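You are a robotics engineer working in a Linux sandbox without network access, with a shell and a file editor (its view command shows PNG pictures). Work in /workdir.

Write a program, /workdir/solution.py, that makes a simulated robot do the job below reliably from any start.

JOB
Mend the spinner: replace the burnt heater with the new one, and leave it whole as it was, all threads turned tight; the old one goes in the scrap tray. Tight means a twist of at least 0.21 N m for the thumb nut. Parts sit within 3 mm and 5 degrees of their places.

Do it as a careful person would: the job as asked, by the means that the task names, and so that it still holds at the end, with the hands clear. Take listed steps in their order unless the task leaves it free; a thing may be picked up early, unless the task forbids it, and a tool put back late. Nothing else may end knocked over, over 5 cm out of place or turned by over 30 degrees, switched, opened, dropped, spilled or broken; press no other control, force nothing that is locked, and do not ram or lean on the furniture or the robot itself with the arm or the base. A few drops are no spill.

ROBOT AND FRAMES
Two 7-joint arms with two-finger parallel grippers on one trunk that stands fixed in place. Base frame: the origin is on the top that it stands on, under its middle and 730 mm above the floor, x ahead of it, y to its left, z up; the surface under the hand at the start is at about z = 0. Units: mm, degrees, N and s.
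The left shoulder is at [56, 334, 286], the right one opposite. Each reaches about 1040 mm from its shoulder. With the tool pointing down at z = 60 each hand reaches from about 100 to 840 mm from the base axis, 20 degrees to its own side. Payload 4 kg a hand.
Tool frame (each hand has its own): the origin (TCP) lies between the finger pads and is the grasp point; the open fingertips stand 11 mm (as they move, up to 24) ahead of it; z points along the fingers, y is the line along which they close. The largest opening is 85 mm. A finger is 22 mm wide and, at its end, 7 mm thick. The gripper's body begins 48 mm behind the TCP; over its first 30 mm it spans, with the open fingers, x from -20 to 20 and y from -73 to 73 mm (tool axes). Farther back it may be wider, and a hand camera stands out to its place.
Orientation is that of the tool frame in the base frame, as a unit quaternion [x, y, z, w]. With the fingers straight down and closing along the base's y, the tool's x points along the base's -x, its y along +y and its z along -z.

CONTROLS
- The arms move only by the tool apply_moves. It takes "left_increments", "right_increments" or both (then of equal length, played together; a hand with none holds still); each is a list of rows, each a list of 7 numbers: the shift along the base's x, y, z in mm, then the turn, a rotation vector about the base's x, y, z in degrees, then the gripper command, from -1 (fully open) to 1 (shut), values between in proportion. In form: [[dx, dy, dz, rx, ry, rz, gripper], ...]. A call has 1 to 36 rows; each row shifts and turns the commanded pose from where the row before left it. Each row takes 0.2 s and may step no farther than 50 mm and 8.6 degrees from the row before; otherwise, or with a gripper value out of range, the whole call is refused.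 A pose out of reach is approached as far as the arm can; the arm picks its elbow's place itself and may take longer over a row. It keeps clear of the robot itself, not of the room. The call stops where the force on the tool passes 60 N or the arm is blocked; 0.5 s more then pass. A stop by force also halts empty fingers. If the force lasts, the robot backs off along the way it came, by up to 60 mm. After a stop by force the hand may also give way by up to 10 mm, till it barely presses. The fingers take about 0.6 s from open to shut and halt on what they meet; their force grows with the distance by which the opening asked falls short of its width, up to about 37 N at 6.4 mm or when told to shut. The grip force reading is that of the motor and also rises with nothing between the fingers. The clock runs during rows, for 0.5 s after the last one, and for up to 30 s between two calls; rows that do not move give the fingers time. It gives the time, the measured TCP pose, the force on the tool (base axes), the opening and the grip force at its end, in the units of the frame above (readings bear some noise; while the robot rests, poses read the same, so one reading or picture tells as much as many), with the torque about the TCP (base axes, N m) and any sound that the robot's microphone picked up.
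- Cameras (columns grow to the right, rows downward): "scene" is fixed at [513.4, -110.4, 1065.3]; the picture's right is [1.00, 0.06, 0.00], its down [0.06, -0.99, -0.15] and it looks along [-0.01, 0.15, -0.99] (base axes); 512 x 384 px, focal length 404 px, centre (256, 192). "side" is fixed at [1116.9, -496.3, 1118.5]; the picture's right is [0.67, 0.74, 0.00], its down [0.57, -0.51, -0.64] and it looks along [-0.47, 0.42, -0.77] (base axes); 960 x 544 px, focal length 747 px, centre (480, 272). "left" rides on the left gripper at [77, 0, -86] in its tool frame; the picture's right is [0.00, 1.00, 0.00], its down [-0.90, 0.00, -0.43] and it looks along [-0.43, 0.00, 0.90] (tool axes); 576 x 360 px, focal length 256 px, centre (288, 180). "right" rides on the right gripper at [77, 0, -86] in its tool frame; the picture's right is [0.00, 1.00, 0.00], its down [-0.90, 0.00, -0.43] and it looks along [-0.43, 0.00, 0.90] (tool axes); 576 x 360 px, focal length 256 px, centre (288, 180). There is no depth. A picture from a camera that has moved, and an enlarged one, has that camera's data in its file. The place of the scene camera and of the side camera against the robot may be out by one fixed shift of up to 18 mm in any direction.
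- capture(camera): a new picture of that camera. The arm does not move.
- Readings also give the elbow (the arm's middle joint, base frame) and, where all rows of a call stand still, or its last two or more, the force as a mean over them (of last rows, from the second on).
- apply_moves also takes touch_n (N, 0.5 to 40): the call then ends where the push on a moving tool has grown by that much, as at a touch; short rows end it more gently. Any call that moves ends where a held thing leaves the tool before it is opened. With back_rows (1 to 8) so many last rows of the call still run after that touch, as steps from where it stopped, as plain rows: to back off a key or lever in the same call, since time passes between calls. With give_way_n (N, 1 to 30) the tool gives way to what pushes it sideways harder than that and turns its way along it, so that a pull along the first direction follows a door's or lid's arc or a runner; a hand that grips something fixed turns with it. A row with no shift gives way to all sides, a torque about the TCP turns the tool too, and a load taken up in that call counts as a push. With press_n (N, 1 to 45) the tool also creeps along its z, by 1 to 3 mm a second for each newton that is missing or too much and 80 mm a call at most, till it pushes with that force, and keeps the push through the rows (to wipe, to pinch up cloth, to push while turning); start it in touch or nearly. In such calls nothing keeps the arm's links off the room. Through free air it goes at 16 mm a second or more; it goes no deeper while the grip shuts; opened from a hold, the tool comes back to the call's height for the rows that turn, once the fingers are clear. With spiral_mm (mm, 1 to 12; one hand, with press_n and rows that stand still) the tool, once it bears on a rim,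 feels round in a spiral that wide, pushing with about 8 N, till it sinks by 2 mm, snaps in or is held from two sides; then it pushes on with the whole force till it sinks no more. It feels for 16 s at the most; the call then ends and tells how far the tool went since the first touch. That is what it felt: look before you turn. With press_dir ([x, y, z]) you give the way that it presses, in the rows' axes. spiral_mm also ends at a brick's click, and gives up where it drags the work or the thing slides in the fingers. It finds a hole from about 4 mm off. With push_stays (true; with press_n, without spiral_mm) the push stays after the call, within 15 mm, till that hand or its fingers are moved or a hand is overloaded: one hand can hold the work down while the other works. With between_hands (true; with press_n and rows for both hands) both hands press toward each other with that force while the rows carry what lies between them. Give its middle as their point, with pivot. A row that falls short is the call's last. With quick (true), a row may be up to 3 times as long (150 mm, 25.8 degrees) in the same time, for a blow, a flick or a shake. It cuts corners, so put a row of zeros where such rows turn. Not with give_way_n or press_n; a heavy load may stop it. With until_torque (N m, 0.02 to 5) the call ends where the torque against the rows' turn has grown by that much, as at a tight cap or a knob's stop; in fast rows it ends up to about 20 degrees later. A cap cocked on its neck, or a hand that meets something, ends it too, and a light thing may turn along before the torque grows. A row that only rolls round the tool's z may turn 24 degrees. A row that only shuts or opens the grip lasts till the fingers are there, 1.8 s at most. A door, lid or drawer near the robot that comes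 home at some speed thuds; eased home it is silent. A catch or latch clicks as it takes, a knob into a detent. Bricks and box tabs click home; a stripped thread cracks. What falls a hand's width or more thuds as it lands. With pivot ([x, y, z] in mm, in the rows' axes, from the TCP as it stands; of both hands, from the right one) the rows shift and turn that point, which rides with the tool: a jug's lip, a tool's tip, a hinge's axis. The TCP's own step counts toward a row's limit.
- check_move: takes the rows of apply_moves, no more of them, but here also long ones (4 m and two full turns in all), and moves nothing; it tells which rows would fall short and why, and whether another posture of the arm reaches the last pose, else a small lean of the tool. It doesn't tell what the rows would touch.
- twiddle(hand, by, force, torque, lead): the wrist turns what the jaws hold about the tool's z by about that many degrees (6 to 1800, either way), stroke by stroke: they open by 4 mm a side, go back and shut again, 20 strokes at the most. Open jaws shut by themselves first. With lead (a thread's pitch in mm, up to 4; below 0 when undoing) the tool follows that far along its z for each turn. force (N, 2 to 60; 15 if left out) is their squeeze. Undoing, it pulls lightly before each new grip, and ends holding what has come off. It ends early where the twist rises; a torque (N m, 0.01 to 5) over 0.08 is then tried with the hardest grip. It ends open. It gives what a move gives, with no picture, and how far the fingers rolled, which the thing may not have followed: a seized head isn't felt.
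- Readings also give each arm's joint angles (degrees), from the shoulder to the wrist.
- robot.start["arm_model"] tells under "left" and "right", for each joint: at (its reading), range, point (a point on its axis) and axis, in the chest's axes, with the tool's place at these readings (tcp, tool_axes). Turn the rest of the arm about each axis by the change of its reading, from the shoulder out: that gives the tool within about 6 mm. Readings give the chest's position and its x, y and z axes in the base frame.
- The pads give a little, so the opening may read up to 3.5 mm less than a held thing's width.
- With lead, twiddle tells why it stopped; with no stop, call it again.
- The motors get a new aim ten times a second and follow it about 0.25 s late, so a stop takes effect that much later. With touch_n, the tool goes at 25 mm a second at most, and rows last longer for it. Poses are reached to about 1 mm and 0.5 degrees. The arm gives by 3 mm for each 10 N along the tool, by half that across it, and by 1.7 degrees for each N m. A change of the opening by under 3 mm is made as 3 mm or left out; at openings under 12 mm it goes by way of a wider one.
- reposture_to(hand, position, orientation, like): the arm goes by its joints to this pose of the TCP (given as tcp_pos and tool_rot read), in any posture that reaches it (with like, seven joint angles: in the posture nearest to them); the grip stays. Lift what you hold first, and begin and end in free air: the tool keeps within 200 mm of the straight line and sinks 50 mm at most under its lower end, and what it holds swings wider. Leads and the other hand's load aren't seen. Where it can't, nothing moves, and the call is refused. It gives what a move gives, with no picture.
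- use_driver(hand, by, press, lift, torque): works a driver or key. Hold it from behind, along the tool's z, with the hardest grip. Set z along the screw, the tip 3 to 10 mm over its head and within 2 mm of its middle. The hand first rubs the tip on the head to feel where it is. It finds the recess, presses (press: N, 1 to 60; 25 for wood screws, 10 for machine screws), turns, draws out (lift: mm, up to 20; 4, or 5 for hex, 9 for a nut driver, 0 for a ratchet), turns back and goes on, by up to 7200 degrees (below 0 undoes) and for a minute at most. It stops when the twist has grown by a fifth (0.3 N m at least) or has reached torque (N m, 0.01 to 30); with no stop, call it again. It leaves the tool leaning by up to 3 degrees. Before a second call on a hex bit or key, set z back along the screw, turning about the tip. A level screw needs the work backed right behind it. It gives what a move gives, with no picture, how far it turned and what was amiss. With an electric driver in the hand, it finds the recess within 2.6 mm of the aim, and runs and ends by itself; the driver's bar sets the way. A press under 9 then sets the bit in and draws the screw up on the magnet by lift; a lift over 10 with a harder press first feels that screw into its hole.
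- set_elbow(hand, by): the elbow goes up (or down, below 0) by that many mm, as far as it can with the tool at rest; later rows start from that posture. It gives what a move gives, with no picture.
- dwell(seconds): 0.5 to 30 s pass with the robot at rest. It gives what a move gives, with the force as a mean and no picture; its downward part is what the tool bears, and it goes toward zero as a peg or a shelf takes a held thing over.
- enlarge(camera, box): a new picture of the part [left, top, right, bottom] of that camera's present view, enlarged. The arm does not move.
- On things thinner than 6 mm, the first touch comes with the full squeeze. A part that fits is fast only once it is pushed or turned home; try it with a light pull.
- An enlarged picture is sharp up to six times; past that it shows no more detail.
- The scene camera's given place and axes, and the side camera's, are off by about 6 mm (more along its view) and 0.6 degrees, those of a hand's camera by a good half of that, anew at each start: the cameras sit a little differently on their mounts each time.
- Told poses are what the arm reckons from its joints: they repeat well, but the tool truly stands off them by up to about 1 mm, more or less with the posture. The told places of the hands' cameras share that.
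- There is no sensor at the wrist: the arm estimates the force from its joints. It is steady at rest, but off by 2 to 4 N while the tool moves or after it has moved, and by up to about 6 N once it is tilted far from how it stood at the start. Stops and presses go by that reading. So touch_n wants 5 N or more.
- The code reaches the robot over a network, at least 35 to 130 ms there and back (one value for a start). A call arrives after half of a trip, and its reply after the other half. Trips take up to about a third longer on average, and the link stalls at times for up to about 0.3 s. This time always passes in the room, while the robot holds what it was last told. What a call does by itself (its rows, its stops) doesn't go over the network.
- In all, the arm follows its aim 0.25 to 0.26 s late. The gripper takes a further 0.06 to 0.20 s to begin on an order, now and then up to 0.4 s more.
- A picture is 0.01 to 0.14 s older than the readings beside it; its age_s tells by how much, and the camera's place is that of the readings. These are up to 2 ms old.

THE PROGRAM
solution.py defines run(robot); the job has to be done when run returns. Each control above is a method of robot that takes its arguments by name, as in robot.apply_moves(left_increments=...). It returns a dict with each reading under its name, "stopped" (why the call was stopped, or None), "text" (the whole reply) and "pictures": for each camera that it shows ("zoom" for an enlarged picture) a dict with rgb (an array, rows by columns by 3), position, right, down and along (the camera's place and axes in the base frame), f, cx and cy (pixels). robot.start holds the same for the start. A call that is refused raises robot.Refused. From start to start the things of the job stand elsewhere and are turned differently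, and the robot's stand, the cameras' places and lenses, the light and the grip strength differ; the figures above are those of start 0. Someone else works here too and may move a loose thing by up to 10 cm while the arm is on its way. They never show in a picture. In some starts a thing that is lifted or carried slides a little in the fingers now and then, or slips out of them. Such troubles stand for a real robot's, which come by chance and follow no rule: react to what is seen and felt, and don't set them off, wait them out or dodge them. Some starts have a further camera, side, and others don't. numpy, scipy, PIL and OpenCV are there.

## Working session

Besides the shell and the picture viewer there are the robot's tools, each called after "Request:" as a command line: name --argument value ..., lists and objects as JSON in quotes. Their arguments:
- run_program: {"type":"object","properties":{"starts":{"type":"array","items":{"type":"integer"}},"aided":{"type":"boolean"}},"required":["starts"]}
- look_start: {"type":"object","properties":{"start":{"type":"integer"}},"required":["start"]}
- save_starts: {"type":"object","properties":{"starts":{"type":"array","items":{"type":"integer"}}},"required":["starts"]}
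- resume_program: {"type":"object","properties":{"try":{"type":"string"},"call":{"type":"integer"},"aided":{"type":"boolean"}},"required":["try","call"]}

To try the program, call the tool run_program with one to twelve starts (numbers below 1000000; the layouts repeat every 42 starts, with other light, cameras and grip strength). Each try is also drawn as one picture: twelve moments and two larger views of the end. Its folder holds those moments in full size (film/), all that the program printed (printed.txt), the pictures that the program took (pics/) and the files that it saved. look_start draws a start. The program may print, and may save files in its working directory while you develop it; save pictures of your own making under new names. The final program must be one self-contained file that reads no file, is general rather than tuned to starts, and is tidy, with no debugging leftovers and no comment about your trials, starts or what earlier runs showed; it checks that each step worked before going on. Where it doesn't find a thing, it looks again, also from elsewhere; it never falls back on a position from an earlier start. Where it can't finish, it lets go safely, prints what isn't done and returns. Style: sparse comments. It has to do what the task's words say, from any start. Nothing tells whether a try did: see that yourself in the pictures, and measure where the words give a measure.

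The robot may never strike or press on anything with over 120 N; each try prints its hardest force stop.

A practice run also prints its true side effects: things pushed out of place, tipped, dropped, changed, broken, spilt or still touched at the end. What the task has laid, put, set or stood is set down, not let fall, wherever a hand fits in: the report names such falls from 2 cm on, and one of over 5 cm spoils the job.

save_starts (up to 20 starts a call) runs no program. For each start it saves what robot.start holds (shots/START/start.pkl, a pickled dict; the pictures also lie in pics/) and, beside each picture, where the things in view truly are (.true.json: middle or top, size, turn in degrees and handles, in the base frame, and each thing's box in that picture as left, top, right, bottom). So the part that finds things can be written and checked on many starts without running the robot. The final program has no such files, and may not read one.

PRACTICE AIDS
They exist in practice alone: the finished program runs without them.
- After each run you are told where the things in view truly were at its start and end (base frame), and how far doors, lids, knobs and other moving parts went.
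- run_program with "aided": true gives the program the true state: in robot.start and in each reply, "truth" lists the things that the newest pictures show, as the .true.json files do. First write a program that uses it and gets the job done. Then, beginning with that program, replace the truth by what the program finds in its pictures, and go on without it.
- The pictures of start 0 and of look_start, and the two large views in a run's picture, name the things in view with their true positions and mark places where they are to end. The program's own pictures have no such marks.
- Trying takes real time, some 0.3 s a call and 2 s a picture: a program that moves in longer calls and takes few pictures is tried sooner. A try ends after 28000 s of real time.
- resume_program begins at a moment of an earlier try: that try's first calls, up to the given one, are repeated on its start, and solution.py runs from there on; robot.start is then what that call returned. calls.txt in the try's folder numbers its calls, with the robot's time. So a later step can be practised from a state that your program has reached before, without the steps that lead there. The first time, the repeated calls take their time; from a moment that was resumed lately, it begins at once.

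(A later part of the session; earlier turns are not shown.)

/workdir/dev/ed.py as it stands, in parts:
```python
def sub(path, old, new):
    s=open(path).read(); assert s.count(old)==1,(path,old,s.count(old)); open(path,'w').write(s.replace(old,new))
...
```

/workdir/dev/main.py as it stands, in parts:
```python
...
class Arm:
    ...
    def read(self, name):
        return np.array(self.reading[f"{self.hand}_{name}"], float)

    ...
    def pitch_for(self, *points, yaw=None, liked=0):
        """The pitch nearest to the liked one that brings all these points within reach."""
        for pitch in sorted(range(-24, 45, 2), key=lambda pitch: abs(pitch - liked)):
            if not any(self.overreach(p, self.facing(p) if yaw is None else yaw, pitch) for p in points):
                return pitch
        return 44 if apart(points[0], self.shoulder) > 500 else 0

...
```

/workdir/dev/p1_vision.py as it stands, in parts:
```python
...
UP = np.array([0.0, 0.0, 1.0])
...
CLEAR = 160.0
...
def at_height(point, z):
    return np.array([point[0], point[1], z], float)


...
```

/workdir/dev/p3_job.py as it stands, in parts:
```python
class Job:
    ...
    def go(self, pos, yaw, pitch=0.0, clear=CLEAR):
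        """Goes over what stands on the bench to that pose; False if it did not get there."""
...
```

```bash
cd /workdir && ls && wc -l dev/p*.py && cat dev/build.sh && cat dev/p3_job.py
```

```text
__pycache__
dev
dev_bak1
dev_bak2
dev_bak3
dev_bak4
dev_bak5
dev_bak6
final_v2.py
pics
runs
shots
solution.py
start0
  390 dev/p1_vision.py
  104 dev/p2_arm.py
  765 dev/p3_job.py
 1259 total
cd /workdir; cat dev/p1_vision.py dev/p2_arm.py dev/p3_job.py > dev/main.py
if [ "$1" = final ]; then cp dev/main.py solution.py
elif [ "$1" = slips ]; then (cat dev/main.py dev/hooks.py dev/slips.py; echo "SALT, COUNT = $2, $3") > solution.py
elif [ "$1" = edges ]; then (cat dev/main.py dev/hooks.py dev/edges.py; echo "SALT, COUNT, TIP = $2, $3, $4") > solution.py
elif [ "$1" = carry ]; then (cat dev/main.py dev/hooks.py dev/carry.py; echo "SALT = $2") > solution.py
elif [ "$1" = moves ]; then (cat dev/main.py dev/hooks.py dev/moves.py; echo "SALT = $2") > solution.py
else cat dev/main.py dev/hooks.py > solution.py; fi
python3 -m py_compile solution.py && wc -l dev/main.py; awk 'length > 120 {print "long line "FNR}' dev/main.py


class Job:
    def __init__(self, robot):
        self.robot, self.arm, self.left = robot, Arm(robot, "right"), Arm(robot, "left")
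        self.mount, self.shift = np.zeros(6), np.zeros(3)
        self.machine = self.held = self.as_taken = self.in_hand = None
        self.threaded = True
        self.scrap, self.spares = Tray("scrap tray", TRAY_RED), Tray("spares tray", TRAY_GREEN)
        self.nut = Part("thumb nut", 13.8, 17.0, 122.0, BRASS, [
            Face([(13.15, 0.0), (3.3, 0.0)], 27.5, 9.0), Face([(9.07, 0.0), (3.2, 0.0), (13.8, -5.1)], 27.5, 9.0)])
        self.lid = Part("lid", 29.0, 26.0, 105.0, LID_RED, [
            Face([(16.0, 0.0), (3.57, 0.0), (29.0, -17.0)], 34.0, 9.0),
            Face([(22.4, 0.0), (3.5, 0.0), (28.9, -4.5)], 57.0, 1.0)])
        heater = [Face([(28.0, -0.5), (24.3, 0.0), (23.5, -1.0), (23.5, -25.2)], 55.5, 0.0)]
        self.old = Part("burnt heater", 28.0, 26.0, 84.0, SOOT, heater)
        self.new = Part("new heater", 28.0, 26.0, 84.0, STEEL, heater)
        self.heaters = [self.old, self.new]
        self.parts = [self.nut, self.lid, *self.heaters]

    # Looking

    def snap(self, point=None, span=0.0):
        """A picture from the hand: the whole view, or enlarged to span mm around a point."""
        self.arm.settle()
        if point is None:
            return View(self.robot.capture(camera="right")["pictures"]["right"], self.mount, self.shift)
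        c = CAMERA_AXES @ (self.arm.rot.inv().apply(point - self.arm.pos) - CAMERA) - self.mount[:3]
        half = np.clip(128 * span / c[2], 30, 180) * np.array([1.6, 1.0])
        middle = np.clip([288, 180] + 256 * c[:2] / c[2], half, [576, 360] - half)
        box = [int(v) for v in (*(middle - half), *(middle + half))]
        return View(self.robot.enlarge(camera="right", box=box)["pictures"]["zoom"], self.mount, self.shift)

    def room_views(self):
        names = [name for name in ("scene", "side") if name in self.robot.start["pictures"]]
        return [View(self.robot.capture(camera=name)["pictures"][name]) for name in names]

    def sweep(self):
        """Pictures of the whole bench: from the fixed cameras, then from the hand at several places."""
        yield from self.room_views()
        for angle, distance in ((35, 430), (70, 480), (100, 480), (0, 380), (-30, 330)):
            spot = at_height(self.arm.shoulder + distance * heading(angle), 400)
            self.go(spot, self.arm.facing(spot), clear=400)
            yield self.snap()
        yield from self.room_views()

    def find_machine(self):
        def guesses():
            views = [View(picture) for picture in self.robot.start["pictures"].values()]
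            yield max((match_rings(view, BOWL, TABLE_MIDDLE, 550) for view in views), key=lambda found: found[1])
            for view in self.sweep():
                yield match_rings(view, BOWL, TABLE_MIDDLE, 550)

        for place, score in guesses():
            if score > 0.4 and 150 < apart(place, self.arm.shoulder) < 720:
                self.arm.stand_over(at_height(place, 400))
                place, score, _ = match_pose(self.snap(), BOWL, place, 160, (-12, 0, 12))
                if score > 0.5:
                    self.machine = at_height(place, 0)
                    return
        raise Trouble("the floss maker was not found")

    def calibrate_camera(self):
        """Views the spindle from several sides and heights, which tells how the camera really sits."""
        poses = (380, 0, 0), (330, 110, 60), (280, -110, 60), (170, -110, 0), (170, 110, 0), (170, 0, 0)
        for attempt in range(3):
            sights, shifts = [], []
            for z, wrist, aside in poses:
                yaw = self.arm.facing(self.machine, wrist + 25 * attempt)
                self.go(at_height(self.machine + aside * heading(self.arm.bearing(self.machine)), z), yaw)
                view = self.snap()
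                shifts.append(view.tool_pos + self.shift - self.arm.read("tcp_pos"))
                place, _, _ = match_pose(view, BOWL, self.machine, 130, (-12, 0, 12))
                place, seen = fit_in_depth(view, BOWL, at_height(place, 0), 30, range(-20, 21, 4))
                if seen < 0.4:
                    continue
                if apart(place, self.machine) > 30:
                    self.machine, sights = at_height(place, 0), []
                sights.append((view, BOWL, place))
                if not aside and z < 200:
                    view = self.snap(place + 105 * UP, 90)
                    top, seen = fit_in_depth(view, STACK, place, 12, (-3, 0, 3))
                    if seen > 0.5:
                        sights.append((view, STACK, top))
            if len(sights) >= 7:
                shift = np.mean(shifts, axis=0)
                mount, spindle, worst = calibrate(sights, shift)
                if worst < 2.0:
                    self.mount, self.shift, self.machine = mount, shift, spindle
                    return [view for view, rings, _ in sights if rings is BOWL]
        raise Trouble("the spinner could not be seen clearly")

    def search_tray(self, tray, views):
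        def best_of(views):
            return max((find_tray(view, tray.colour, TABLE_MIDDLE, 600) for view in views), key=lambda found: found[1])

        best = best_of(views)
        if best[1] < 0.7:
            for view in self.sweep():
                best = max(best, best_of([view]), key=lambda found: found[1])
                if best[1] > 0.7:
                    break
        if best[1] < 0.4:
            raise Trouble(f"the {tray.name} was not found")
        tray.place = best[0]

    def survey(self):
        self.left.move(at_height(self.left.pos, 420))
        self.arm.move(at_height(self.arm.pos, 420))
        self.left.move(np.array([290.0, 490.0, 420.0]))
        self.arm.jaws(85)
        self.find_machine()
        views = self.calibrate_camera() + self.room_views()
        for part in (self.nut, self.lid, self.old):
            part.place = at_height(self.machine, part.seat)
        for tray in (self.scrap, self.spares):
            self.search_tray(tray, views)
        self.new.place = self.spares.place + self.new.height * UP

    def see_machine(self):
        """Measures the machine's place anew from over it; what lies in the bowl goes along with it."""
        for z, wrist in ((CLEAR, None), (CLEAR, None), (260, 0), (CLEAR, 40), (360, -40), (CLEAR, 0), (CLEAR, -40)):
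            if wrist is not None or apart(self.arm.pos, self.machine) > 30 or self.arm.pos[2] < z - 10:
                yaw = self.arm.yaw if wrist is None else self.arm.facing(self.machine, wrist)
                self.go(at_height(self.machine, z), yaw, self.arm.pitch)
            view = self.snap()
            place, score = match_rings(view, BOWL, self.machine, 130)
            place, _, seen = fit_rings(view, BOWL, place, windows=(3, 1.5, 0.7))
            if score > 0.3 and seen > 0.3:
                moved = place - self.machine
                for part in self.parts:
                    if part.place is not None and apart(part.place, self.machine) < BOWL[0][0]:
                        part.place = part.place + moved
                self.machine = place
                if z == CLEAR and apart(self.arm.pos, place) < 30:
                    return
        raise Trouble("the floss maker was lost from view")

    def overlook(self, point, distance, lead=0):
        """Goes that far over the point. With a lead, the point shows beyond a held part."""
        yaw = self.arm.facing(point)
        pitch = self.arm.pitch_for(at_height(point, CLEAR))
        self.go(point - attitude(yaw, pitch).apply([lead, 0, distance]), yaw, pitch)

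    def see_tray(self, tray):
        for attempt in range(6):
            if attempt == 3:
                self.search_tray(tray, self.room_views())
            self.overlook(tray.place, 280 + 25 * (attempt % 3), 40)
            place, score = find_tray(self.snap(), tray.colour, tray.place, 230)
            if score > 0.25:
                tray.place = place
            if score > 0.78 - 0.03 * attempt:
                return
        raise Trouble(f"the {tray.name} was lost from view")

    def look_down(self, point, span):
        """A picture from straight above the point, with the hand higher than anything on the bench."""
        yaw = self.arm.facing(point)
        self.go(at_height(point, 400) - attitude(yaw, 25).apply(CAMERA), yaw, 25, clear=280)
        return self.snap(point, span)

    def from_work(self, point):
        """How far the point is from the middle of the machine or of a tray."""
        return min(apart(point, place) for place in (self.machine, self.scrap.place, self.spares.place))

    def on_bench(self, point):
        return apart(point, self.machine) > BOWL[0][0] and self.from_work(point) > IN_TRAY

    def resting_heights(self, part, point):
        """The heights that the part's top can have when it stands at that point."""
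        distance = apart(point, self.machine)
        if distance < 8:
            return [part.seat] + [part.seat + THREAD_LENGTH] * (part is self.nut)
        if distance < BOWL[0][0]:
            return [BOWL_FLOOR + part.height]
        return [TRAY_FLOOR + part.height, part.height]

    def sight(self, part, guess, turn, aside):
        """One close look at the part, from over it or from that far aside; None if it is not there."""
        yaw, pitch = self.approach(part, guess, turn)
        spot, side = guess - attitude(yaw, pitch).apply(52 * UP), heading(yaw + 90)
        if aside:
            home = min((self.machine, self.scrap.place), key=lambda place: apart(place, guess))
            inward = 1 if side @ (home - guess) > 0 else -1
            spot = at_height(spot + aside * inward * side, max(spot[2] + 20, CLEAR))
        self.go(spot, yaw, pitch)
        return recognise(self.snap(guess - 5 * UP, 2 * part.radius + 56), part, guess, turn)

    def measure(self, part, guess):
        """Finds the part's place and side from close looks, and gives its tilt; None if it is not there."""
        sights, turn = [], LEVEL
        for aside in (100, 0, -100):
            if aside < 0 and (not sights or parallax(sights) > 20):
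                break
            sight = self.sight(part, guess, turn, aside)
            if sight:
                sights.append(sight)
                guess, turn = sight.place, sight.turn
        if len(sights) < 2 or any(sight.face is not sights[0].face for sight in sights):
            return None
        place = triangulate(sights)
        heights = self.resting_heights(part, place)
        slack = 22 if part.colour is SOOT else 12
        if max(np.linalg.norm(place - sight.place) for sight in sights) > slack or place[2] < min(heights) - 6:
            return None
        level = standing_place(sights, at_height(place, min(heights, key=lambda z: abs(z - place[2]))))
        part.face, part.place = sights[0].face, place if level is None else level
        return turn if level is None else LEVEL

    def edge_match(self, part, view, around, reach):
        """The best match of the part on edge, be it in the bowl or outside: its middle, score and turn."""
        def on_floor(z):
            middle, score, turn = match_on_edge(view, part, at_height(around, z + part.radius), reach)
            return middle, score * ((z == BOWL_FLOOR) == (apart(middle, self.machine) < BOWL[0][0])), turn

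        return max(map(on_floor, (TRAY_FLOOR / 2, BOWL_FLOOR)), key=lambda found: found[1])

    def measure_on_edge(self, part, guess):
        """Finds a heater that stands on edge near guess from straight above, and gives its turn; else None."""
        for reach, least in ((120, 0.2), (30, 0.3)):
            guess, score, turn = self.edge_match(part, self.look_down(guess, 2 * reach + 80), guess, reach)
            if score < least:
                return None
        part.face, part.place = ON_EDGE, guess
        return turn

    def candidates(self, part, view, around, reach):
        found = []
        for z in {BOWL_FLOOR + part.height, TRAY_FLOOR + part.height, part.seat}:
            for face in part.faces:
                place, score = match_rings(view, face.rings, at_height(around, z), reach, colour=part.colour)
                if score > 0.25 and min(abs(h - z) for h in self.resting_heights(part, place)) < 1:
                    found.append((score, place))
        if part in self.heaters:
            middle, score, _ = self.edge_match(part, view, around, reach)
            found += [(score, middle)] * int(score > 0.3)
        return [place for _, place in sorted(found, key=lambda f: -f[0])[:3]]

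    def search_view(self, part, view, around, reach):
        """Yields where the part may lie. Among other things, the hand goes down only after a look from above."""
        for guess in self.candidates(part, view, around, reach):
            if self.from_work(guess) < 190:
                yield guess
            else:
                yield from self.candidates(part, self.look_down(guess, 160), guess, 30)[:1]

    def search_bowl(self, part):
        """Yields where the part may lie in the bowl. What stands on edge or can't be made out is pushed over."""
        self.see_machine()
        floor = at_height(self.machine, BOWL_FLOOR)
        for attempt in range(5):
            self.overlook(floor, 280)
            view = self.snap(floor, 400)
            if part.colour is STEEL:
                place, score, _ = match_pose(view, part.face.rings, floor + part.height * UP, 95, (4, 12), TILTS, STEEL)
                if score > 0.4:
                    yield place
            middle, axis = find_patch(view, part, self.machine)
            if middle is None:
                return
            if axis is None:
                yield at_height(middle, self.resting_heights(part, middle)[0])
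                axis = heading(angle_of(middle - floor) + 90)
            self.topple(part, middle, axis, attempt)

    def locate(self, part, doubtful=False):
        """Finds the part, where it was last or else in wider and wider views, and gives its tilt."""
< truncated lines 296-471 >
...e_of(way) - self.arm.facing(grasp)))
        pitch = self.arm.pitch_for(grasp + 40 * way + 80 * UP, yaw=yaw, liked=28)
        if self.go(grasp + 40 * (way + UP), yaw, pitch, clear=110):
            self.step(grasp, step=5, touch_n=8)
            self.arm.jaws(0)
            self.step(self.arm.pos + (185 - distance) * way + 2 * UP, step=5, touch_n=14)
            self.arm.jaws(85)
            self.step(self.arm.pos + 15 * way + 45 * UP, step=15)
            part.place = part.place + (185 - distance) * way
        return True

    def topple(self, part, middle, axis, attempt):
        """Pushes over a part that stands on edge: first toward where there is more room, then the other way."""
        ways = sorted((axis, -axis), key=lambda way: -self.room_at(part, middle + 1.3 * part.radius * way))
        way, lead = ways[attempt % 2], part.height / 2 + 16
        past_spindle = min(apart(middle + t * way, self.machine) for t in np.linspace(-lead, part.radius)) > 17
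        z = BOWL_FLOOR + 2 * part.radius - 6 if past_spindle else SPINDLE_TOP + 2
        self.push(at_height(middle - lead * way, z), way, lead + 0.8 * part.radius, self.arm.yaw_along(way, middle), 0)

    def take(self, part, turn, yaw, pitch):
        """Grips the part where it was found and lifts it."""
        top = part.place + (UP - turn.apply(UP)) * part.height / 2
        grasp = top + (part.face.grasp - 14) * UP - attitude(yaw, pitch).apply(14 * UP)
        self.arm.jaws(part.face.width + 18)
        if self.go(grasp + 40 * UP, yaw, pitch) and self.step(grasp, step=5, touch_n=8) and self.hold(part, top):
            if self.step(grasp + 45 * UP, step=5, touch_n=14):
                return True
            self.step(grasp, step=5, touch_n=6)
            self.release()
        self.step(at_height(self.arm.pos, max(self.arm.pos[2], grasp[2] + 50)))
        return False

    def turn_over(self, part):
        """Passes a part that is held upside down or on edge to the left hand, which stands it upright in the bowl."""
        right, left, top = self.arm, self.left, part.faces[0]
        if part.face is ON_EDGE:
            across, depth, roll = attitude(-180), part.height / 2, -90
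        else:
            self.see_in_hand()
            across, depth, roll = attitude(-90, self.in_hand[1] + 90), part.height, 0
        self.to_meeting()
        right.swing(MEETING - across.apply(self.in_hand[0]), across)
        self.check_grip()
        grasp = MEETING + (depth + top.grasp) * heading(90)
        left.jaws(top.width + 22)
        left.stand_over(grasp + 230 * heading(90))
        left.swing(grasp + 90 * heading(90), Rot.from_euler("zx", [roll, 90], degrees=True))
        passed = left.move(grasp, step=5, touch_n=8) and abs(left.jaws(0) - top.width) < 3
        empty = right if passed else left
        empty.jaws(85)
        empty.move(empty.pos - empty.rot.apply(90 * UP), step=15)
        for arm in (right, left):
            spot = MEETING + [0, 0.8 * arm.shoulder[1], 0]
            arm.swing(spot, attitude(arm.facing(spot)))
        empty.stand_aside()
        if passed:
            self.arm, self.in_hand, part.face = left, (top.grasp * UP, 0), top
        try:
            above = at_height(self.machine, MEETING[2])
            self.step(above, self.arm.facing(above), self.arm.pitch_for(above))
            self.set_down(*self.parking(part))
        finally:
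            if passed:
                self.withdraw()
                left.stand_aside()
            self.arm = right

    def pick(self, part, pitch=0):
        """Takes the part, upright and level; with that pitch if it stands in its tray or on the spindle."""
        tried, doubtful = [], False
        for _ in range(10):
            turn = self.locate(part, doubtful)
            askew, doubtful = tilt_of(turn) > 8, False
            if self.draw_out(part) or part in self.heaters and not askew and self.centre_in_tray(part):
                continue
            if part.face is ON_EDGE:
                yaw = self.arm.yaw_along(turn.apply(UP), part.place)
                pose = yaw, self.arm.pitch_for(part.place + ON_EDGE.grasp * UP, at_height(part.place, CLEAR), yaw=yaw)
                turn, askew = LEVEL, False
            else:
                loose = self.from_work(part.place) > 8 and abs(pitch) > 10
                pose = self.approach(part, part.place, turn, 0 if loose else pitch, tried[1:])
                askew = askew or self.on_bench(part.place) and abs(pose[1]) > 10
            if not self.take(part, turn, *pose):
                tried, doubtful = tried + [pose[0]], True
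            elif askew:
                self.set_down(*self.parking(part))
            elif not part.upright:
                self.turn_over(part)
            if self.held:
                return
        raise Trouble(f"the {part.name} could not be picked up")

    def pose_for(self, top, yaw):
        """The TCP, yaw and pitch that hold the part level with the middle of its top there."""
        offset, pitch = self.in_hand
        return top - attitude(yaw, pitch).apply(offset), yaw, pitch

    def lower(self, top):
        """Lowers the held part till it touches; tells how far above that place it stands."""
        self.step(*self.pose_for(top - 8 * UP, self.arm.yaw), step=5, touch_n=6)
        return self.height_over(top)

    def height_over(self, top):
        return (self.arm.read("tcp_pos") + self.arm.rot.apply(self.in_hand[0]) - top)[2]

    def set_down(self, floor, yaw):
        """Stands the held part on that point; False if something is in the way."""
        part, (offset, pitch) = self.held, self.in_hand
        top = floor + part.height * UP
        self.in_hand = offset, self.arm.pitch_for(top, at_height(top, CLEAR), liked=np.clip(pitch, -10, 20))
        there = self.go(*self.pose_for(top + 45 * UP, yaw))
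        if there and self.lower(top) < -6:
            self.lower(top - 8 * UP)
        if not there or self.height_over(top) > 35:
            self.step(self.arm.pos + 40 * UP)
            self.in_hand = offset, pitch
            return False
        self.release()
        part.place = at_height(part.place, top[2])
        return True

    def parking(self, part):
        """A free spot on the bowl's floor that is easy to reach, and the yaw for it."""
        liked, distance = (48, 76) if part is self.nut else (-32, 72)

        def spot(wrist):
            return at_height(self.machine + distance * heading(self.arm.bearing(self.machine) + wrist), BOWL_FLOOR)

        def cost(wrist):
            crowded = max(part.radius + 25 - self.room_at(part, spot(wrist)), 0)
            strained = abs(self.arm.pitch_for(spot(wrist) + part.height * UP, at_height(spot(wrist), CLEAR)))
            return abs(wrist - liked) + 30 * crowded + 20 * strained

        wrist = min(range(-152, 153, 8), key=cost)
        return spot(wrist), self.arm.facing(self.machine, wrist)

    def fit_on(self, top):
        """Slides the held part down the spindle till its top is at that height."""
        part = self.held
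        for attempt in range(4):
            yaw = self.arm.facing(self.machine)
            self.go(at_height(self.machine, CLEAR), yaw, self.in_hand[1])
            self.see_machine()
            if not self.see_in_hand():
                return False
            self.step(*self.pose_for(at_height(self.machine, SPINDLE_TOP + 5 + part.height), yaw), step=10)
            if part is self.new:
                self.step(*self.pose_for(at_height(self.machine, top + 14), yaw), step=5, touch_n=6)
            seat = at_height(self.machine, top)
            gap = self.lower(seat)
            if gap > 2 and attempt:
                self.step(press_n=8, spiral_mm=4, press_dir=[0, 0, -1])
                self.step(self.arm.pos - (self.height_over(seat) + 8) * UP, step=5, touch_n=6)
                gap = self.height_over(seat)
            if abs(gap) < 2 + 1.5 * attempt:
                self.release()
                return True
            self.step(at_height(self.arm.pos, CLEAR), step=5, touch_n=14)
        return False

    # The steps of the job

    def retry(self, action, *args):
        for _ in range(6):
            try:
                if action(*args):
                    return
            except Slipped as slip:
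                print(slip)
                self.robot.dwell(seconds=2)
        raise Trouble("it did not work after several tries")

    def grip_nut(self, top, wrist):
        """Shuts the fingers on the nut on the spindle, at the start of a stroke; if it is not there, looks again."""
        arm, grasp = self.arm, at_height(self.machine, top + self.nut.face.grasp)
        yaw = arm.facing(self.machine, wrist)
        arm.jaws(self.nut.face.width + 14)
        if np.linalg.norm(arm.pos - grasp) > 6:
            there = self.go(grasp + 32 * UP, yaw) and arm.move(grasp, step=5, touch_n=8)
        else:
            there = arm.move(grasp, yaw, 0)
        if there and abs(arm.jaws(0) - self.nut.face.width) < 2:
            return True
        arm.jaws(85)
        arm.move(at_height(arm.pos, CLEAR))
        self.see_machine()
        return False

    def unscrew(self):
        arm, nut, risen = self.arm, self.nut, 0.0
        self.see_machine()
        for _ in range(16):
            if not self.grip_nut(nut.seat + min(risen, THREAD_LENGTH), -STROKE / 2):
                continue
            rise = PITCH * STROKE / 360
            risen += rise
            pull = 2.0 if risen > THREAD_LENGTH + 2 * rise else 0.0
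            arm.move(arm.pos + (rise + pull) * UP, arm.yaw + STROKE)
            if risen > THREAD_LENGTH:
                back, nut.place = arm.pos, at_height(self.machine, nut.seat + THREAD_LENGTH)
                lifted = arm.move(back + 12 * UP, step=2, touch_n=9)
                if lifted or arm.read("gripper_width") < nut.face.width - 4:
                    self.threaded = False
                    self.hold(nut, nut.place + 12 * UP)
                    return
                arm.move(back - pull * UP, touch_n=12)
        raise Trouble("the thumb nut did not come off")

    def park(self, part):
        if not self.held:
            self.pick(part)
        self.see_machine()
        return self.set_down(*self.parking(part))

    def is_scrapped(self):
        self.see_tray(self.scrap)
        top = self.scrap.place + self.old.height * UP
        place, score = match_rings(self.snap(top, 170), self.old.face.rings, top, 50, colour=SOOT)
        if score > 0.3:
            self.old.place = place
            if apart(place, top) < 25:
                return True
        level = tilt_of(self.locate(self.old)) < 6
        return (level or self.old.face is ON_EDGE) and apart(self.old.place, top) < 65

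    def scrap_old(self):
        tray, old = self.scrap, self.old
        self.see_tray(tray)
        if not self.held:
            self.pick(old, self.arm.pitch_for(at_height(tray.place, CLEAR), at_height(self.machine, old.seat)))
        return self.set_down(tray.place, self.arm.facing(tray.place)) and self.is_scrapped()

    def is_seated(self, part, top):
        part.place = at_height(self.machine, top)
        turn = self.locate(part)
        upright = tilt_of(turn) < 4 and part.upright
        return upright and apart(part.place, self.machine) < 2.5 and abs(part.place[2] - top) < 1

    def assemble(self, part):
        top = part.seat + THREAD_LENGTH * (part is self.nut)
        if not self.held:
            self.pick(part, self.arm.pitch_for(at_height(self.machine, top + part.face.grasp)))
        if self.fit_on(top):
            return self.is_seated(part, top)
        if self.set_down(*self.parking(part)) and part is self.lid and not self.is_seated(self.new, self.new.seat):
            self.retry(self.assemble, self.new)
        return False

    def is_tight(self):
        """Turns on in small steps. Only a tight nut both resists and makes the fingers ride up on its corners."""
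        arm = self.arm
        base, least, twist, rode = arm.read("moment")[2], np.inf, 0.0, 0.0
        for _ in range(14):
            arm.move(yaw=arm.yaw - 4, turn=2)
            least = min(least, arm.read("gripper_width"))
            rode = max(rode, arm.read("gripper_width") - least)
            twist = max(twist, arm.read("moment")[2] - base)
            if twist > 0.27 and rode > 0.5:
                return True
        return False

    def tighten(self):
        arm, nut, sunk = self.arm, self.nut, 0.0
        for _ in range(20):
            if not self.grip_nut(nut.seat + max(THREAD_LENGTH - sunk, 0), STROKE / 2):
                continue
            if sunk > THREAD_LENGTH and self.is_tight():
                return True
            start, yaw = arm.yaw, arm.facing(self.machine, -STROKE / 2)
            drop = np.clip(THREAD_LENGTH - sunk, 0, PITCH * (start - yaw) / 360)
            limit = {"until_torque": 0.35} if sunk + drop > THREAD_LENGTH - 0.3 else {}
            if not arm.move(arm.pos - (drop + 0.5 * (sunk == 0)) * UP, yaw, **limit):
                sunk = max(sunk, THREAD_LENGTH)
            sunk += max(PITCH * (start - arm.yaw) / 360, 0.01)
        return False

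    def fasten(self):
        if self.threaded:
            self.unscrew()
        if not self.assemble(self.nut):
            return False
        self.threaded = True
        tight = self.tighten()
        self.arm.jaws(self.nut.face.width + 16)
        self.arm.move(self.arm.pos + 40 * UP)
        return tight and self.is_seated(self.nut, self.nut.seat)

    def withdraw(self):
        """Sets down what is still held and takes the hand clear."""
        try:
            if self.held and not self.set_down(*self.parking(self.held)):
                self.step(at_height(self.arm.pos, 0), step=5, touch_n=6)
                self.release()
        except Slipped as slip:
            print(slip)
        self.arm.jaws(85)
        self.arm.move(at_height(self.arm.pos, max(self.arm.pos[2], 220)))


def run(robot):
    job = Job(robot)
    steps = [
        ("find the machine and the trays", job.survey),
        ("undo the thumb nut", job.unscrew),
        ("put the thumb nut aside", lambda: job.retry(job.park, job.nut)),
        ("take the lid off", lambda: job.retry(job.park, job.lid)),
        ("put the burnt heater in the scrap tray", lambda: job.retry(job.scrap_old)),
        ("fit the new heater", lambda: job.retry(job.assemble, job.new)),
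        ("put the lid on", lambda: job.retry(job.assemble, job.lid)),
        ("screw the thumb nut tight", lambda: job.retry(job.fasten)),
        ("check the scrap tray", lambda: job.is_scrapped() or job.retry(job.scrap_old)),
    ]
    for number, (_, action) in enumerate(steps):
        try:
            action()
        except (Trouble, robot.Refused) as trouble:
            print(f"Stopped: {trouble}. Not done: {'; '.join(name for name, _ in steps[number:])}.")
            break
    else:
        print("The spinner is mended.")
    job.withdraw()
```

```bash
cd /workdir && sed -n 250,440p dev/p3_job.py
```

```text
        self.see_machine()
        floor = at_height(self.machine, BOWL_FLOOR)
        for attempt in range(5):
            self.overlook(floor, 280)
            view = self.snap(floor, 400)
            if part.colour is STEEL:
                place, score, _ = match_pose(view, part.face.rings, floor + part.height * UP, 95, (4, 12), TILTS, STEEL)
                if score > 0.4:
                    yield place
            middle, axis = find_patch(view, part, self.machine)
            if middle is None:
                return
            if axis is None:
                yield at_height(middle, self.resting_heights(part, middle)[0])
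                axis = heading(angle_of(middle - floor) + 90)
            self.topple(part, middle, axis, attempt)

    def locate(self, part, doubtful=False):
        """Finds the part, where it was last or else in wider and wider views, and gives its tilt."""
        def guesses():
            if not doubtful:
                yield part.place
            if apart(part.place, self.machine) < 200:
                yield from self.search_bowl(part)
            if doubtful:
                yield part.place
            for z, wrist, reach in ((230, 0, 150), (330, 90, 250), (330, -90, 250)):
                spot = at_height(part.place, z)
                pitch = self.arm.pitch_for(spot)
                self.go(spot, self.arm.facing(spot, 0 if pitch else wrist), pitch)
                yield from self.search_view(part, self.snap(), part.place, reach)
            yield from self.search_bowl(part)
            for view in self.sweep():
                yield from self.search_view(part, view, TABLE_MIDDLE, 450)

        self.arm.jaws(85)
        part.face = part.faces[0]
        for guess in guesses():
            turn = self.measure(part, guess)
            if turn is None and part in self.heaters:
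                turn = self.measure_on_edge(part, guess)
            if turn is not None:
                return turn
        raise Trouble(f"the {part.name} was not found")

    def see_in_hand(self):
        """Measures how the held part sits: its place in the tool's frame and the pitch that levels it."""
        part, (offset, pitch) = self.held, self.as_taken
        view = self.snap(self.arm.pos + self.arm.rot.apply(offset + 5 * UP), 2 * part.radius + 40)
        taken = view.tool_pos + view.tool_rot.apply(offset)
        best, merit = None, 0.3
        for extra in (0, 12, -12, 25, -25):
            turn = view.tool_rot * attitude(0, pitch + extra).inv()
            for drop in range(-3, 19, 3):
                place, _ = match_rings(view, part.face.rings, taken - drop * UP, 8, turn)
                place, lean, seen = fit_rings(view, part.face.rings, place, turn, free=5)
                # Of two like fits, a slide downward is the likelier one.
                score = seen - 0.02 * (apart(place, taken) + max(place[2] - taken[2], 0))
                if score > merit and abs(view.tool_rot.inv().apply(place - taken)[1]) < 3:
                    best, merit = (place, lean), score
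            if merit > 0.5:
                break
        if not best:
            return False
        axis = (view.tool_rot.inv() * best[1]).apply(UP)
        level = np.degrees(np.arctan2(axis[0], -axis[2]))
        self.in_hand = view.tool_rot.inv().apply(best[0] - view.tool_pos), pitch if abs(level - pitch) < 3 else level
        return True

    # Moving

    def check_grip(self):
        if self.held and abs(self.arm.read("gripper_width") - self.held.face.width) > 4:
            part, self.held = self.held, None
            part.place = at_height(self.arm.pos, self.resting_heights(part, self.arm.pos)[0])
            self.arm.jaws(part.face.width + 16)
            raise Slipped(f"the {part.name} slipped out of the fingers")

    def step(self, *where, **how):
        """One move, after which a held part must still be in the fingers."""
        done = self.arm.move(*where, **how)
        self.check_grip()
        return done

    def to_meeting(self):
        """Goes high over the bench, into a posture with all joints free."""
        self.step(at_height(self.arm.pos, MEETING[2]))
        self.arm.stand_over(MEETING)
        self.check_grip()

    def go(self, pos, yaw, pitch=0.0, clear=CLEAR):
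        """Goes over what stands on the bench to that pose; False if it did not get there."""
        arm = self.arm
        if apart(pos, arm.pos) > 12 or abs(yaw - arm.yaw) + abs(pitch - arm.pitch) > 10:
            if arm.pos[2] < clear - 2:
                self.step(at_height(arm.pos, clear))
            if not self.step(at_height(pos, max(pos[2], clear)), yaw, pitch):
                self.to_meeting()
                self.step(at_height(pos, max(pos[2], clear)), yaw, pitch)
            there = apart(pos, arm.pos) < 12 and abs(wrap(yaw - arm.yaw)) + abs(pitch - arm.pitch) < 10
            if pos[2] >= clear or not there:
                return there
        guard = {"step": 10, "touch_n": 12} if pos[2] < min(arm.pos[2] - 15, CLEAR) else {}
        self.step(pos, yaw, pitch, **guard)
        return np.linalg.norm(pos - arm.pos) < 12

    def approach(self, part, place, turn=LEVEL, pitch=0, tried=()):
        """The yaw and pitch at which the jaws meet the part squarely and the hand stays clearest of other things."""
        grasp = place + part.face.grasp * UP
        pitch = self.arm.pitch_for(grasp, at_height(place, CLEAR), liked=pitch)
        on_bench = self.on_bench(place)
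        if abs(pitch) > 10 and not on_bench:
            return self.arm.facing(place), pitch
        half = part.face.width / 2 + 9
        shape = np.array([[x, s * y, z] for s in (-1, 1) for x, y, z in (
            (11, half + 7, 22), (-11, half + 7, 22), (11, half + 16, -8), (-11, half + 16, -8),
            (20, 73, -45), (-20, 73, -45), (20, 20, -45), (-20, 20, -45), (60, 30, -65), (105, 30, -65))])
        things = [(self.machine, 0 if on_bench else BOWL[0][0] - 3, *BOWL[1]), (self.machine, 0, 29, self.lid.seat),
                  (self.machine, 0, 3, SPINDLE_TOP), (np.zeros(3), 0, 75, 1000)]
        things += [(p.place, 0, p.radius, p.place[2]) for p in self.parts if p is not part]
        things += [(tray.place, 0, 70, TRAY_RIM) for tray in (self.scrap, self.spares) if on_bench]

        def cost(pose):
            yaw, lean = pose
            points = grasp + attitude(yaw, lean).apply(shape)
            total = abs(yaw - self.arm.facing(place)) / 30 + abs(lean - pitch)
            total += max(self.arm.overreach(point, yaw, lean) for point in (grasp, at_height(place, CLEAR))) ** 2 / 2
            total += 2000 * max(abs(heading(yaw + 90) @ turn.apply(UP)) - 0.07, 0) ** 2
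            total += sum(300 for other in tried if abs(wrap(2 * (yaw - other))) < 70)
            for middle, inner, outer, top in things:
                r = np.linalg.norm(points[:, :2] - middle[:2], axis=1)
                gap = np.max([inner - r, r - outer, points[:, 2] - top], axis=0)
                total += (np.maximum(15 - gap, 0) ** 2).sum()
            return total

        yaws = [self.arm.facing(place, wrist) for wrist in range(-135, 136, 15)]
        return min(product(yaws, [pitch, *range(-24, 33, 8)] if on_bench else [pitch]), key=cost)

    def room_at(self, part, point):
        """How far a point in the bowl is from its wall, the pedestal and the other parts."""
        r = apart(point, self.machine)
        others = [apart(p.place, point) - p.radius for p in self.parts if p is not part]
        return min(BOWL[0][0] - r, r - PEDESTAL_RADIUS, *others)

    def hold(self, part, place):
        """Shuts the fingers and checks that the part, whose top is at that place, is between them."""
        if abs(self.arm.jaws(0) - part.face.width) > 3:
            self.arm.jaws(85)
            return False
        offset = self.arm.rot.inv().apply(place - self.arm.read("tcp_pos")) * [1, 0, 1]
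        self.held, self.as_taken = part, (offset, self.arm.pitch)
        self.in_hand = self.as_taken
        return True

    def release(self):
        part, self.held = self.held, None
        part.place = self.arm.read("tcp_pos") + self.arm.rot.apply(self.in_hand[0])
        self.arm.jaws(part.face.width + 16)
        self.step(self.arm.pos + 45 * UP, step=15)

    def push(self, tip, way, distance, yaw, pitch):
        """Brings the shut fingertips down to that point and moves them sideways."""
        start = tip - attitude(yaw, pitch).apply(24 * UP)
        self.arm.jaws(0)
        if self.go(start + 35 * UP, yaw, pitch):
            self.step(start, step=5, touch_n=8)
            self.step(self.arm.pos + 2 * UP + distance * way, step=5, touch_n=10)
            self.step(self.arm.pos - 6 * way)
        self.step(self.arm.pos + 50 * UP)
        self.arm.jaws(85)

    def centre_in_tray(self, heater):
        """Slides a heater by its bore away from its tray's walls; False if there is no need."""
        tray = min((self.scrap, self.spares), key=lambda tray: apart(tray.place, heater.place))
        if apart(heater.place, tray.place) < 14 or apart(heater.place, self.machine) < BOWL[0][0]:
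            return False
        self.see_tray(tray)
        distance = apart(heater.place, tray.place)
        if not 14 < distance < IN_TRAY:
            return False
        middle = at_height(tray.place, heater.place[2])
        yaw, pitch = self.approach(heater, middle)
        bore = heater.place + attitude(yaw, pitch).apply(13 * UP)
        self.push(bore, (middle - heater.place) / distance, distance + 12, yaw, pitch)
        heater.place = middle
        return True

    def draw_out(self, part):
        """Drags a part away from under the bowl's rim, with the hand leaning outward; False if there is no need."""
        distance = apart(part.place, self.machine)
        if not BOWL[0][0] < distance < BOWL[1][0] + 34:
```

```bash
cd /workdir && cat dev/p2_arm.py; sed -n 1,70p dev/p1_vision.py; cat dev/carry.py
```

```text
class Arm:
    """Keeps the commanded pose of one arm, so that it can be sent to places rather than by steps."""

    def __init__(self, robot, hand):
        self.robot, self.hand, self.reading = robot, hand, robot.start
        self.shoulder = at_height(robot.start["arm_model"][hand]["point"][0], robot.start["chest position"][2])
        self.grip = 1 - min(self.read("gripper_width"), 85) / 42.5
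        self.holding = False
        self.sync()

    def read(self, name):
        return np.array(self.reading[f"{self.hand}_{name}"], float)

    def sync(self):
        self.pos, self.rot = self.read("tcp_pos"), Rot.from_quat(self.read("tool_rot"))
        x, y, z = self.rot.as_matrix().T
        joints = self.read("joint angles")
        rough = self.facing(self.pos, joints[6])
        self.yaw = rough + wrap(np.degrees(np.arctan2(-y[0], y[1])) - rough)
        self.pitch = np.degrees(np.arctan2(x[2], -z[2]))

    def bearing(self, point):
        return angle_of(point - self.shoulder)

    def facing(self, point, wrist=0.0):
        """The yaw at that point with the last joint at about wrist; at 0 the camera is on the far side."""
        return self.bearing(point) - 180 + wrist

    def overreach(self, point, yaw, pitch):
        """By how much the wrist is too near to the shoulder, or too far from it, with the tool at that pose."""
        distance = np.linalg.norm(point - attitude(yaw, pitch).apply(309 * UP) - self.shoulder)
        return max(255 - distance, distance - 712, 0)

    def pitch_for(self, *points, yaw=None, liked=0):
        """The pitch nearest to the liked one that brings all these points within reach."""
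        for pitch in sorted(range(-24, 45, 2), key=lambda pitch: abs(pitch - liked)):
            if not any(self.overreach(p, self.facing(p) if yaw is None else yaw, pitch) for p in points):
                return pitch
        return 44 if apart(points[0], self.shoulder) > 500 else 0

    def yaw_along(self, way, point):
        """The yaw at that point at which the jaws close along that way."""
        return self.facing(point) + wrap(2 * (angle_of(way) + 90 - self.facing(point))) / 2

    def move(self, pos=None, yaw=None, pitch=None, step=40.0, turn=8.4, **how):
        """Goes there in a straight line; False if it was stopped or fell short."""
        start = np.r_[self.pos, self.yaw, self.pitch]
        goal = np.r_[self.pos if pos is None else pos, self.yaw if yaw is None else yaw,
                     self.pitch if pitch is None else pitch]
        way = goal - start
        count = int(np.ceil(max(1, np.linalg.norm(way[:3]) / step, np.hypot(*way[3:]) / turn)))
        for first in range(0, count, 36):
            rows = []
            for k in range(first, min(first + 36, count)):
                aim = start + way * (k + 1) / count
                # Rows count in tenths, so each one makes up for the rounding of the one before.
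                shift = np.round(aim[:3] - self.pos, 1)
                spin = (attitude(*aim[3:]) * self.rot.inv()).as_rotvec(degrees=True) * (yaw is not None)
                spin = np.round(spin * min(1, 8.5 / (np.linalg.norm(spin) + 1e-9)), 1)
                self.pos, self.rot = self.pos + shift, Rot.from_rotvec(spin, degrees=True) * self.rot
                rows.append([*shift.tolist(), *spin.tolist(), float(self.grip)])
            self.yaw, self.pitch = aim[3:]
            self.reading = self.robot.apply_moves(**{f"{self.hand}_increments": rows}, **how)
            miss = self.read("tcp_pos") - self.pos
            askew = np.degrees((Rot.from_quat(self.read("tool_rot")) * self.rot.inv()).magnitude())
            free = np.linalg.norm(self.read("contact_force")) < 5
            if self.reading["stopped"] or "press_n" in how or free and (np.linalg.norm(miss) > 4 or askew > 3):
                self.sync()
                return False
            if free and way.any():
                self.pos = self.pos + 0.25 * miss
        return True

    def jaws(self, width):
        self.grip = float(np.clip(1 - width / 42.5, -1, 1))
        self.move()
        return float(self.read("gripper_width"))

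    def settle(self):
        self.reading = self.robot.dwell(seconds=0.5)

    def swing(self, pos, rot):
        """Goes to any pose in free air, turning the shortest way."""
        way = np.r_[pos - self.pos, (rot * self.rot.inv()).as_rotvec(degrees=True)]
        count = int(max(np.linalg.norm(way[:3]) / 30, np.linalg.norm(way[3:]) / 6)) + 1
        steps = np.diff(np.round(np.outer(np.arange(count + 1) / count, way), 1), axis=0)
        rows = [[*step, self.grip] for step in steps.tolist()]
        self.reading = self.robot.apply_moves(**{f"{self.hand}_increments": rows})
        self.sync()

    def stand_over(self, point):
        """Goes there with the elbow up and the last joint in the middle of its range."""
        yaw, like = self.facing(point), [float(self.bearing(point)), 30, 0, 70, 0, 80, 0]
        try:
            self.reading = self.robot.reposture_to(
                hand=self.hand, position=point.tolist(), orientation=attitude(yaw).as_quat().tolist(), like=like)
            self.sync()
        except self.robot.Refused:
            self.move(point, yaw, 0)

    def stand_aside(self):
        self.stand_over(np.array([290.0, 1.4 * self.shoulder[1], 420.0]))
"""Replaces the burnt heater of the floss maker's spinner, working with the right arm and its camera."""
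from collections import namedtuple
from dataclasses import dataclass
from itertools import product

import cv2
import numpy as np
from scipy.optimize import least_squares
from scipy.signal import fftconvolve
from scipy.spatial.transform import Rotation as Rot

UP = np.array([0.0, 0.0, 1.0])
LEVEL = Rot.identity()
DOWN = Rot.from_quat([0, 1, 0, 0])

# Lengths in mm. A ring is a circular edge: (radius, height).
BOWL = [(119.4, 58.0), (131.0, 88.2)]
STACK = [(13.15, 122.0), (3.3, 122.0), (29.0, 87.9)]
BOWL_FLOOR, PEDESTAL_RADIUS, SPINDLE_TOP, THREAD_LENGTH, PITCH = 49.0, 32.0, 115.0, 6.0, 1.0
TRAY_FLOOR, TRAY_RIM, TRAY_SIZE = 4.0, 20.0, np.array([130.0, 150.0])
IN_TRAY = 70.0
TABLE_MIDDLE = np.array([450.0, -50.0, 0.0])
CAMERA = np.array([77.0, 0.0, -87.0])
CAMERA_AXES = np.array([[0, 1, 0], [-0.9021, 0, -0.4315], [-0.4315, 0, 0.9021]])
MEETING = np.array([450.0, 0.0, 400.0])
CLEAR = 160.0
STROKE = 300.0

# Colours as ranges of hue (degrees), saturation and value.
TRAY_RED = (-16, 12), (70, 255), (35, 255)
TRAY_GREEN = (95, 155), (70, 255), (35, 255)
LID_RED = (-10, 24), (90, 255), (35, 255)
BRASS = (28, 62), (100, 255), (40, 255)
SOOT = (0, 360), (0, 255), (0, 60)
STEEL = (0, 360), (0, 110), (60, 255)


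@dataclass(eq=False)
class Face:
    """The upper end of a standing part: its rings, the width that is gripped and the TCP's height over it."""
    rings: list
    width: float
    grasp: float


# A heater on edge is pinched by its two ends; its place is then its middle.
ON_EDGE = Face([], 26.0, 28.0)


@dataclass(eq=False)
class Part:
    """A round part, with its top and, if that looks different, its underside. Its place is the upper face's middle."""
    name: str
    radius: float
    height: float
    seat: float
    colour: tuple
    faces: list
    place: np.ndarray = None

    def __post_init__(self):
        self.face = self.faces[0]

    @property
    def upright(self):
        return self.face is self.faces[0]


@dataclass(eq=False)
class Tray:


# ---- dev: let each heater fall somewhere on its way, to practise the recovery
_rng = [None]; _plan = {}
_go = Job.go
def _go2(self, pos, yaw, pitch=0.0, clear=CLEAR):
    if _rng[0] is None:
        _rng[0] = r = np.random.default_rng(int(sum(abs(np.array(t.get('centre', [0]))).sum() for t in self.robot.start['truth'] if t['name'] == 'hire floss maker')) + 1000 * SALT)
        for n in ('burnt heater', 'new heater'): _plan[n] = r.uniform(0.3, 1.0)
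    part, arm = self.held, self.arm
    if part and part.name in _plan and arm.hand == 'right' and apart(pos, arm.pos) > 180:
        f = _plan.pop(part.name); f = f if part is self.old else 1 - f
        self.step(at_height(arm.pos, max(arm.pos[2], CLEAR)))
        self.step(at_height(arm.pos + f * (pos - arm.pos), CLEAR), arm.yaw + f * (yaw - arm.yaw), arm.pitch + f * (pitch - arm.pitch))
        LOG('!!DROP', part.name, 'r %.0f of %.0f' % (apart(arm.pos, self.machine), apart((self.scrap if part is self.old else self.spares).place, self.machine)))
        arm.jaws(part.face.width + 7); arm.jaws(0); self.check_grip()
    return _go(self, pos, yaw, pitch, clear)
Job.go = _go2
```

```bash
cd /workdir && sed -n 436,456p dev/p3_job.py; cat dev/ed.py; cat dev/sum.py; cat dev/ev.sh
```

```text
    def draw_out(self, part):
        """Drags a part away from under the bowl's rim, with the hand leaning outward; False if there is no need."""
        distance = apart(part.place, self.machine)
        if not BOWL[0][0] < distance < BOWL[1][0] + 34:
            return False
        way = at_height(part.place - self.machine, 0) / distance
        grasp = at_height(part.place + 10 * way, 28)
        yaw = self.arm.facing(grasp, wrap(angle_of(way) - self.arm.facing(grasp)))
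        pitch = self.arm.pitch_for(grasp + 40 * way + 80 * UP, yaw=yaw, liked=28)
        if self.go(grasp + 40 * (way + UP), yaw, pitch, clear=110):
            self.step(grasp, step=5, touch_n=8)
            self.arm.jaws(0)
            self.step(self.arm.pos + (185 - distance) * way + 2 * UP, step=5, touch_n=14)
            self.arm.jaws(85)
            self.step(self.arm.pos + 15 * way + 45 * UP, step=15)
            part.place = part.place + (185 - distance) * way
        return True

    def topple(self, part, middle, axis, attempt):
        """Pushes over a part that stands on edge: first toward where there is more room, then the other way."""
def sub(path, old, new):
    s=open(path).read(); assert s.count(old)==1,(path,old,s.count(old)); open(path,'w').write(s.replace(old,new))
def between(path, a, b, new):
    s=open(path).read(); i=s.index(a); j=s.index(b,i); open(path,'w').write(s[:i]+new+s[j:])
P='dev/p1_vision.py'; A='dev/p2_arm.py'; J='dev/p3_job.py'; H='dev/hooks.py'
import sys,re,glob,os,numpy as np
for d in sys.argv[1:]:
    L=open(d+'/log.txt').read().split('\n')
    calls=[l for l in L if re.match(r'\s*#\d+',l)]
    cnt=lambda k:sum(1 for l in L if l.strip().startswith('> '+k))
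    num=lambda s:np.array([float(x) for x in re.findall(r'-?\d+\.?\d*',s)])
    err=[0]; gaps=[]; slid=[]; last=None
    ev=[]
    for l in L:
        s=l.strip()
        if s.startswith('< measure (((') and 'None' not in s:
            v=num(s); e=np.abs(v[:3]-v[4:7]).max()
            err.append(e)
            if e>1.6 or v[3]>0: ev.append(s)
        if s.startswith('< lower'): gaps.append(round(float(s.split()[2]),1))
        if s.startswith('< hold (True'): last=num(s)
        if s.startswith('< see_in_hand (True'):
            v=num(s)
            if last is not None and (np.abs(v[:4]-last[:4]).max()>1.8 or len(v)>7 and (v[7]>2 or np.abs(v[:3]-v[4:7]).max()>1.6)): ev.append('slid %s -> %s'%(last,v[:8]))
        if '!!' in s and 'favour box' not in s: ev.append(s)
        if re.match(r'< (measure \(None|see_in_hand \(False|hold \(False|fit_on False|set_down False|assemble False|scrap_old False|is_tight False|is_seated False|is_scrapped False|centre_in_tray True|tighten False)',s): ev.append(s)
        elif s.startswith('#') and re.search(r"sound|heard|thud|crack|right hand out|blocked|left the|leaves",s): ev.append(re.sub(r"\[\"right joints allow[^\"]*\",?",'',re.sub(r' J \[[^]]*\]','',s)))
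        elif s.startswith('. calibrate worst') and float(s.split()[-1])>1.2: ev.append(s)
    print(os.path.basename(d.rstrip('/')), *calls[-1].split()[:2], 'meas',cnt('measure'),'err %.1f'%max(err),'tray',cnt('see_tray'),'pick',cnt('pick'),'gaps',[g for g in gaps if abs(g)>1.2], open(d+'/printed.txt').read().strip()[:120].replace('\n',' | ').replace('The spinner is mended.','OK'))
    for e in ev[:14]: print('    ',re.sub(' +',' ',e)[:230])
# compact story of a run after its first drop
grep -E '!!DROP|!!EXC (take|pick|scrap|assem|turn)|< measure|< take|> take|< centre_in|> topple|< set_down|< is_scrapped|> turn_over|< hold \(False' $1/log.txt | sed -n '/!!DROP/,$p' | sed -E "s/ +/ /g; s/[()']//g; s/, age, [0-9]+//; s/measure_on_edge/edge/; s/TRUE,/T/; s/\[ /[/g" | cut -c1-120 | awk '{k=$0; gsub(/[-0-9., ]+/,"",k); if (k==last) {n++} else {if (n) print "   (x" n+1 ")"; n=0; print}; last=k}' | head -${2:-40}
```

```bash
cd /workdir && python3 - <<'E'
exec(open('dev/ed.py').read())
sub(J,'''        pitch = self.arm.pitch_for(grasp + 40 * way + 80 * UP, yaw=yaw, liked=28)
        if self.go(grasp + 40 * (way + UP), yaw, pitch, clear=110):
''','''        pitch = self.arm.pitch_for(grasp, at_height(grasp + 40 * way, CLEAR), yaw=yaw, liked=28)
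        if self.go(grasp + 40 * (way + UP), yaw, pitch):
''')
E
sh dev/build.sh carry 1
```

```text
1259 dev/main.py
```

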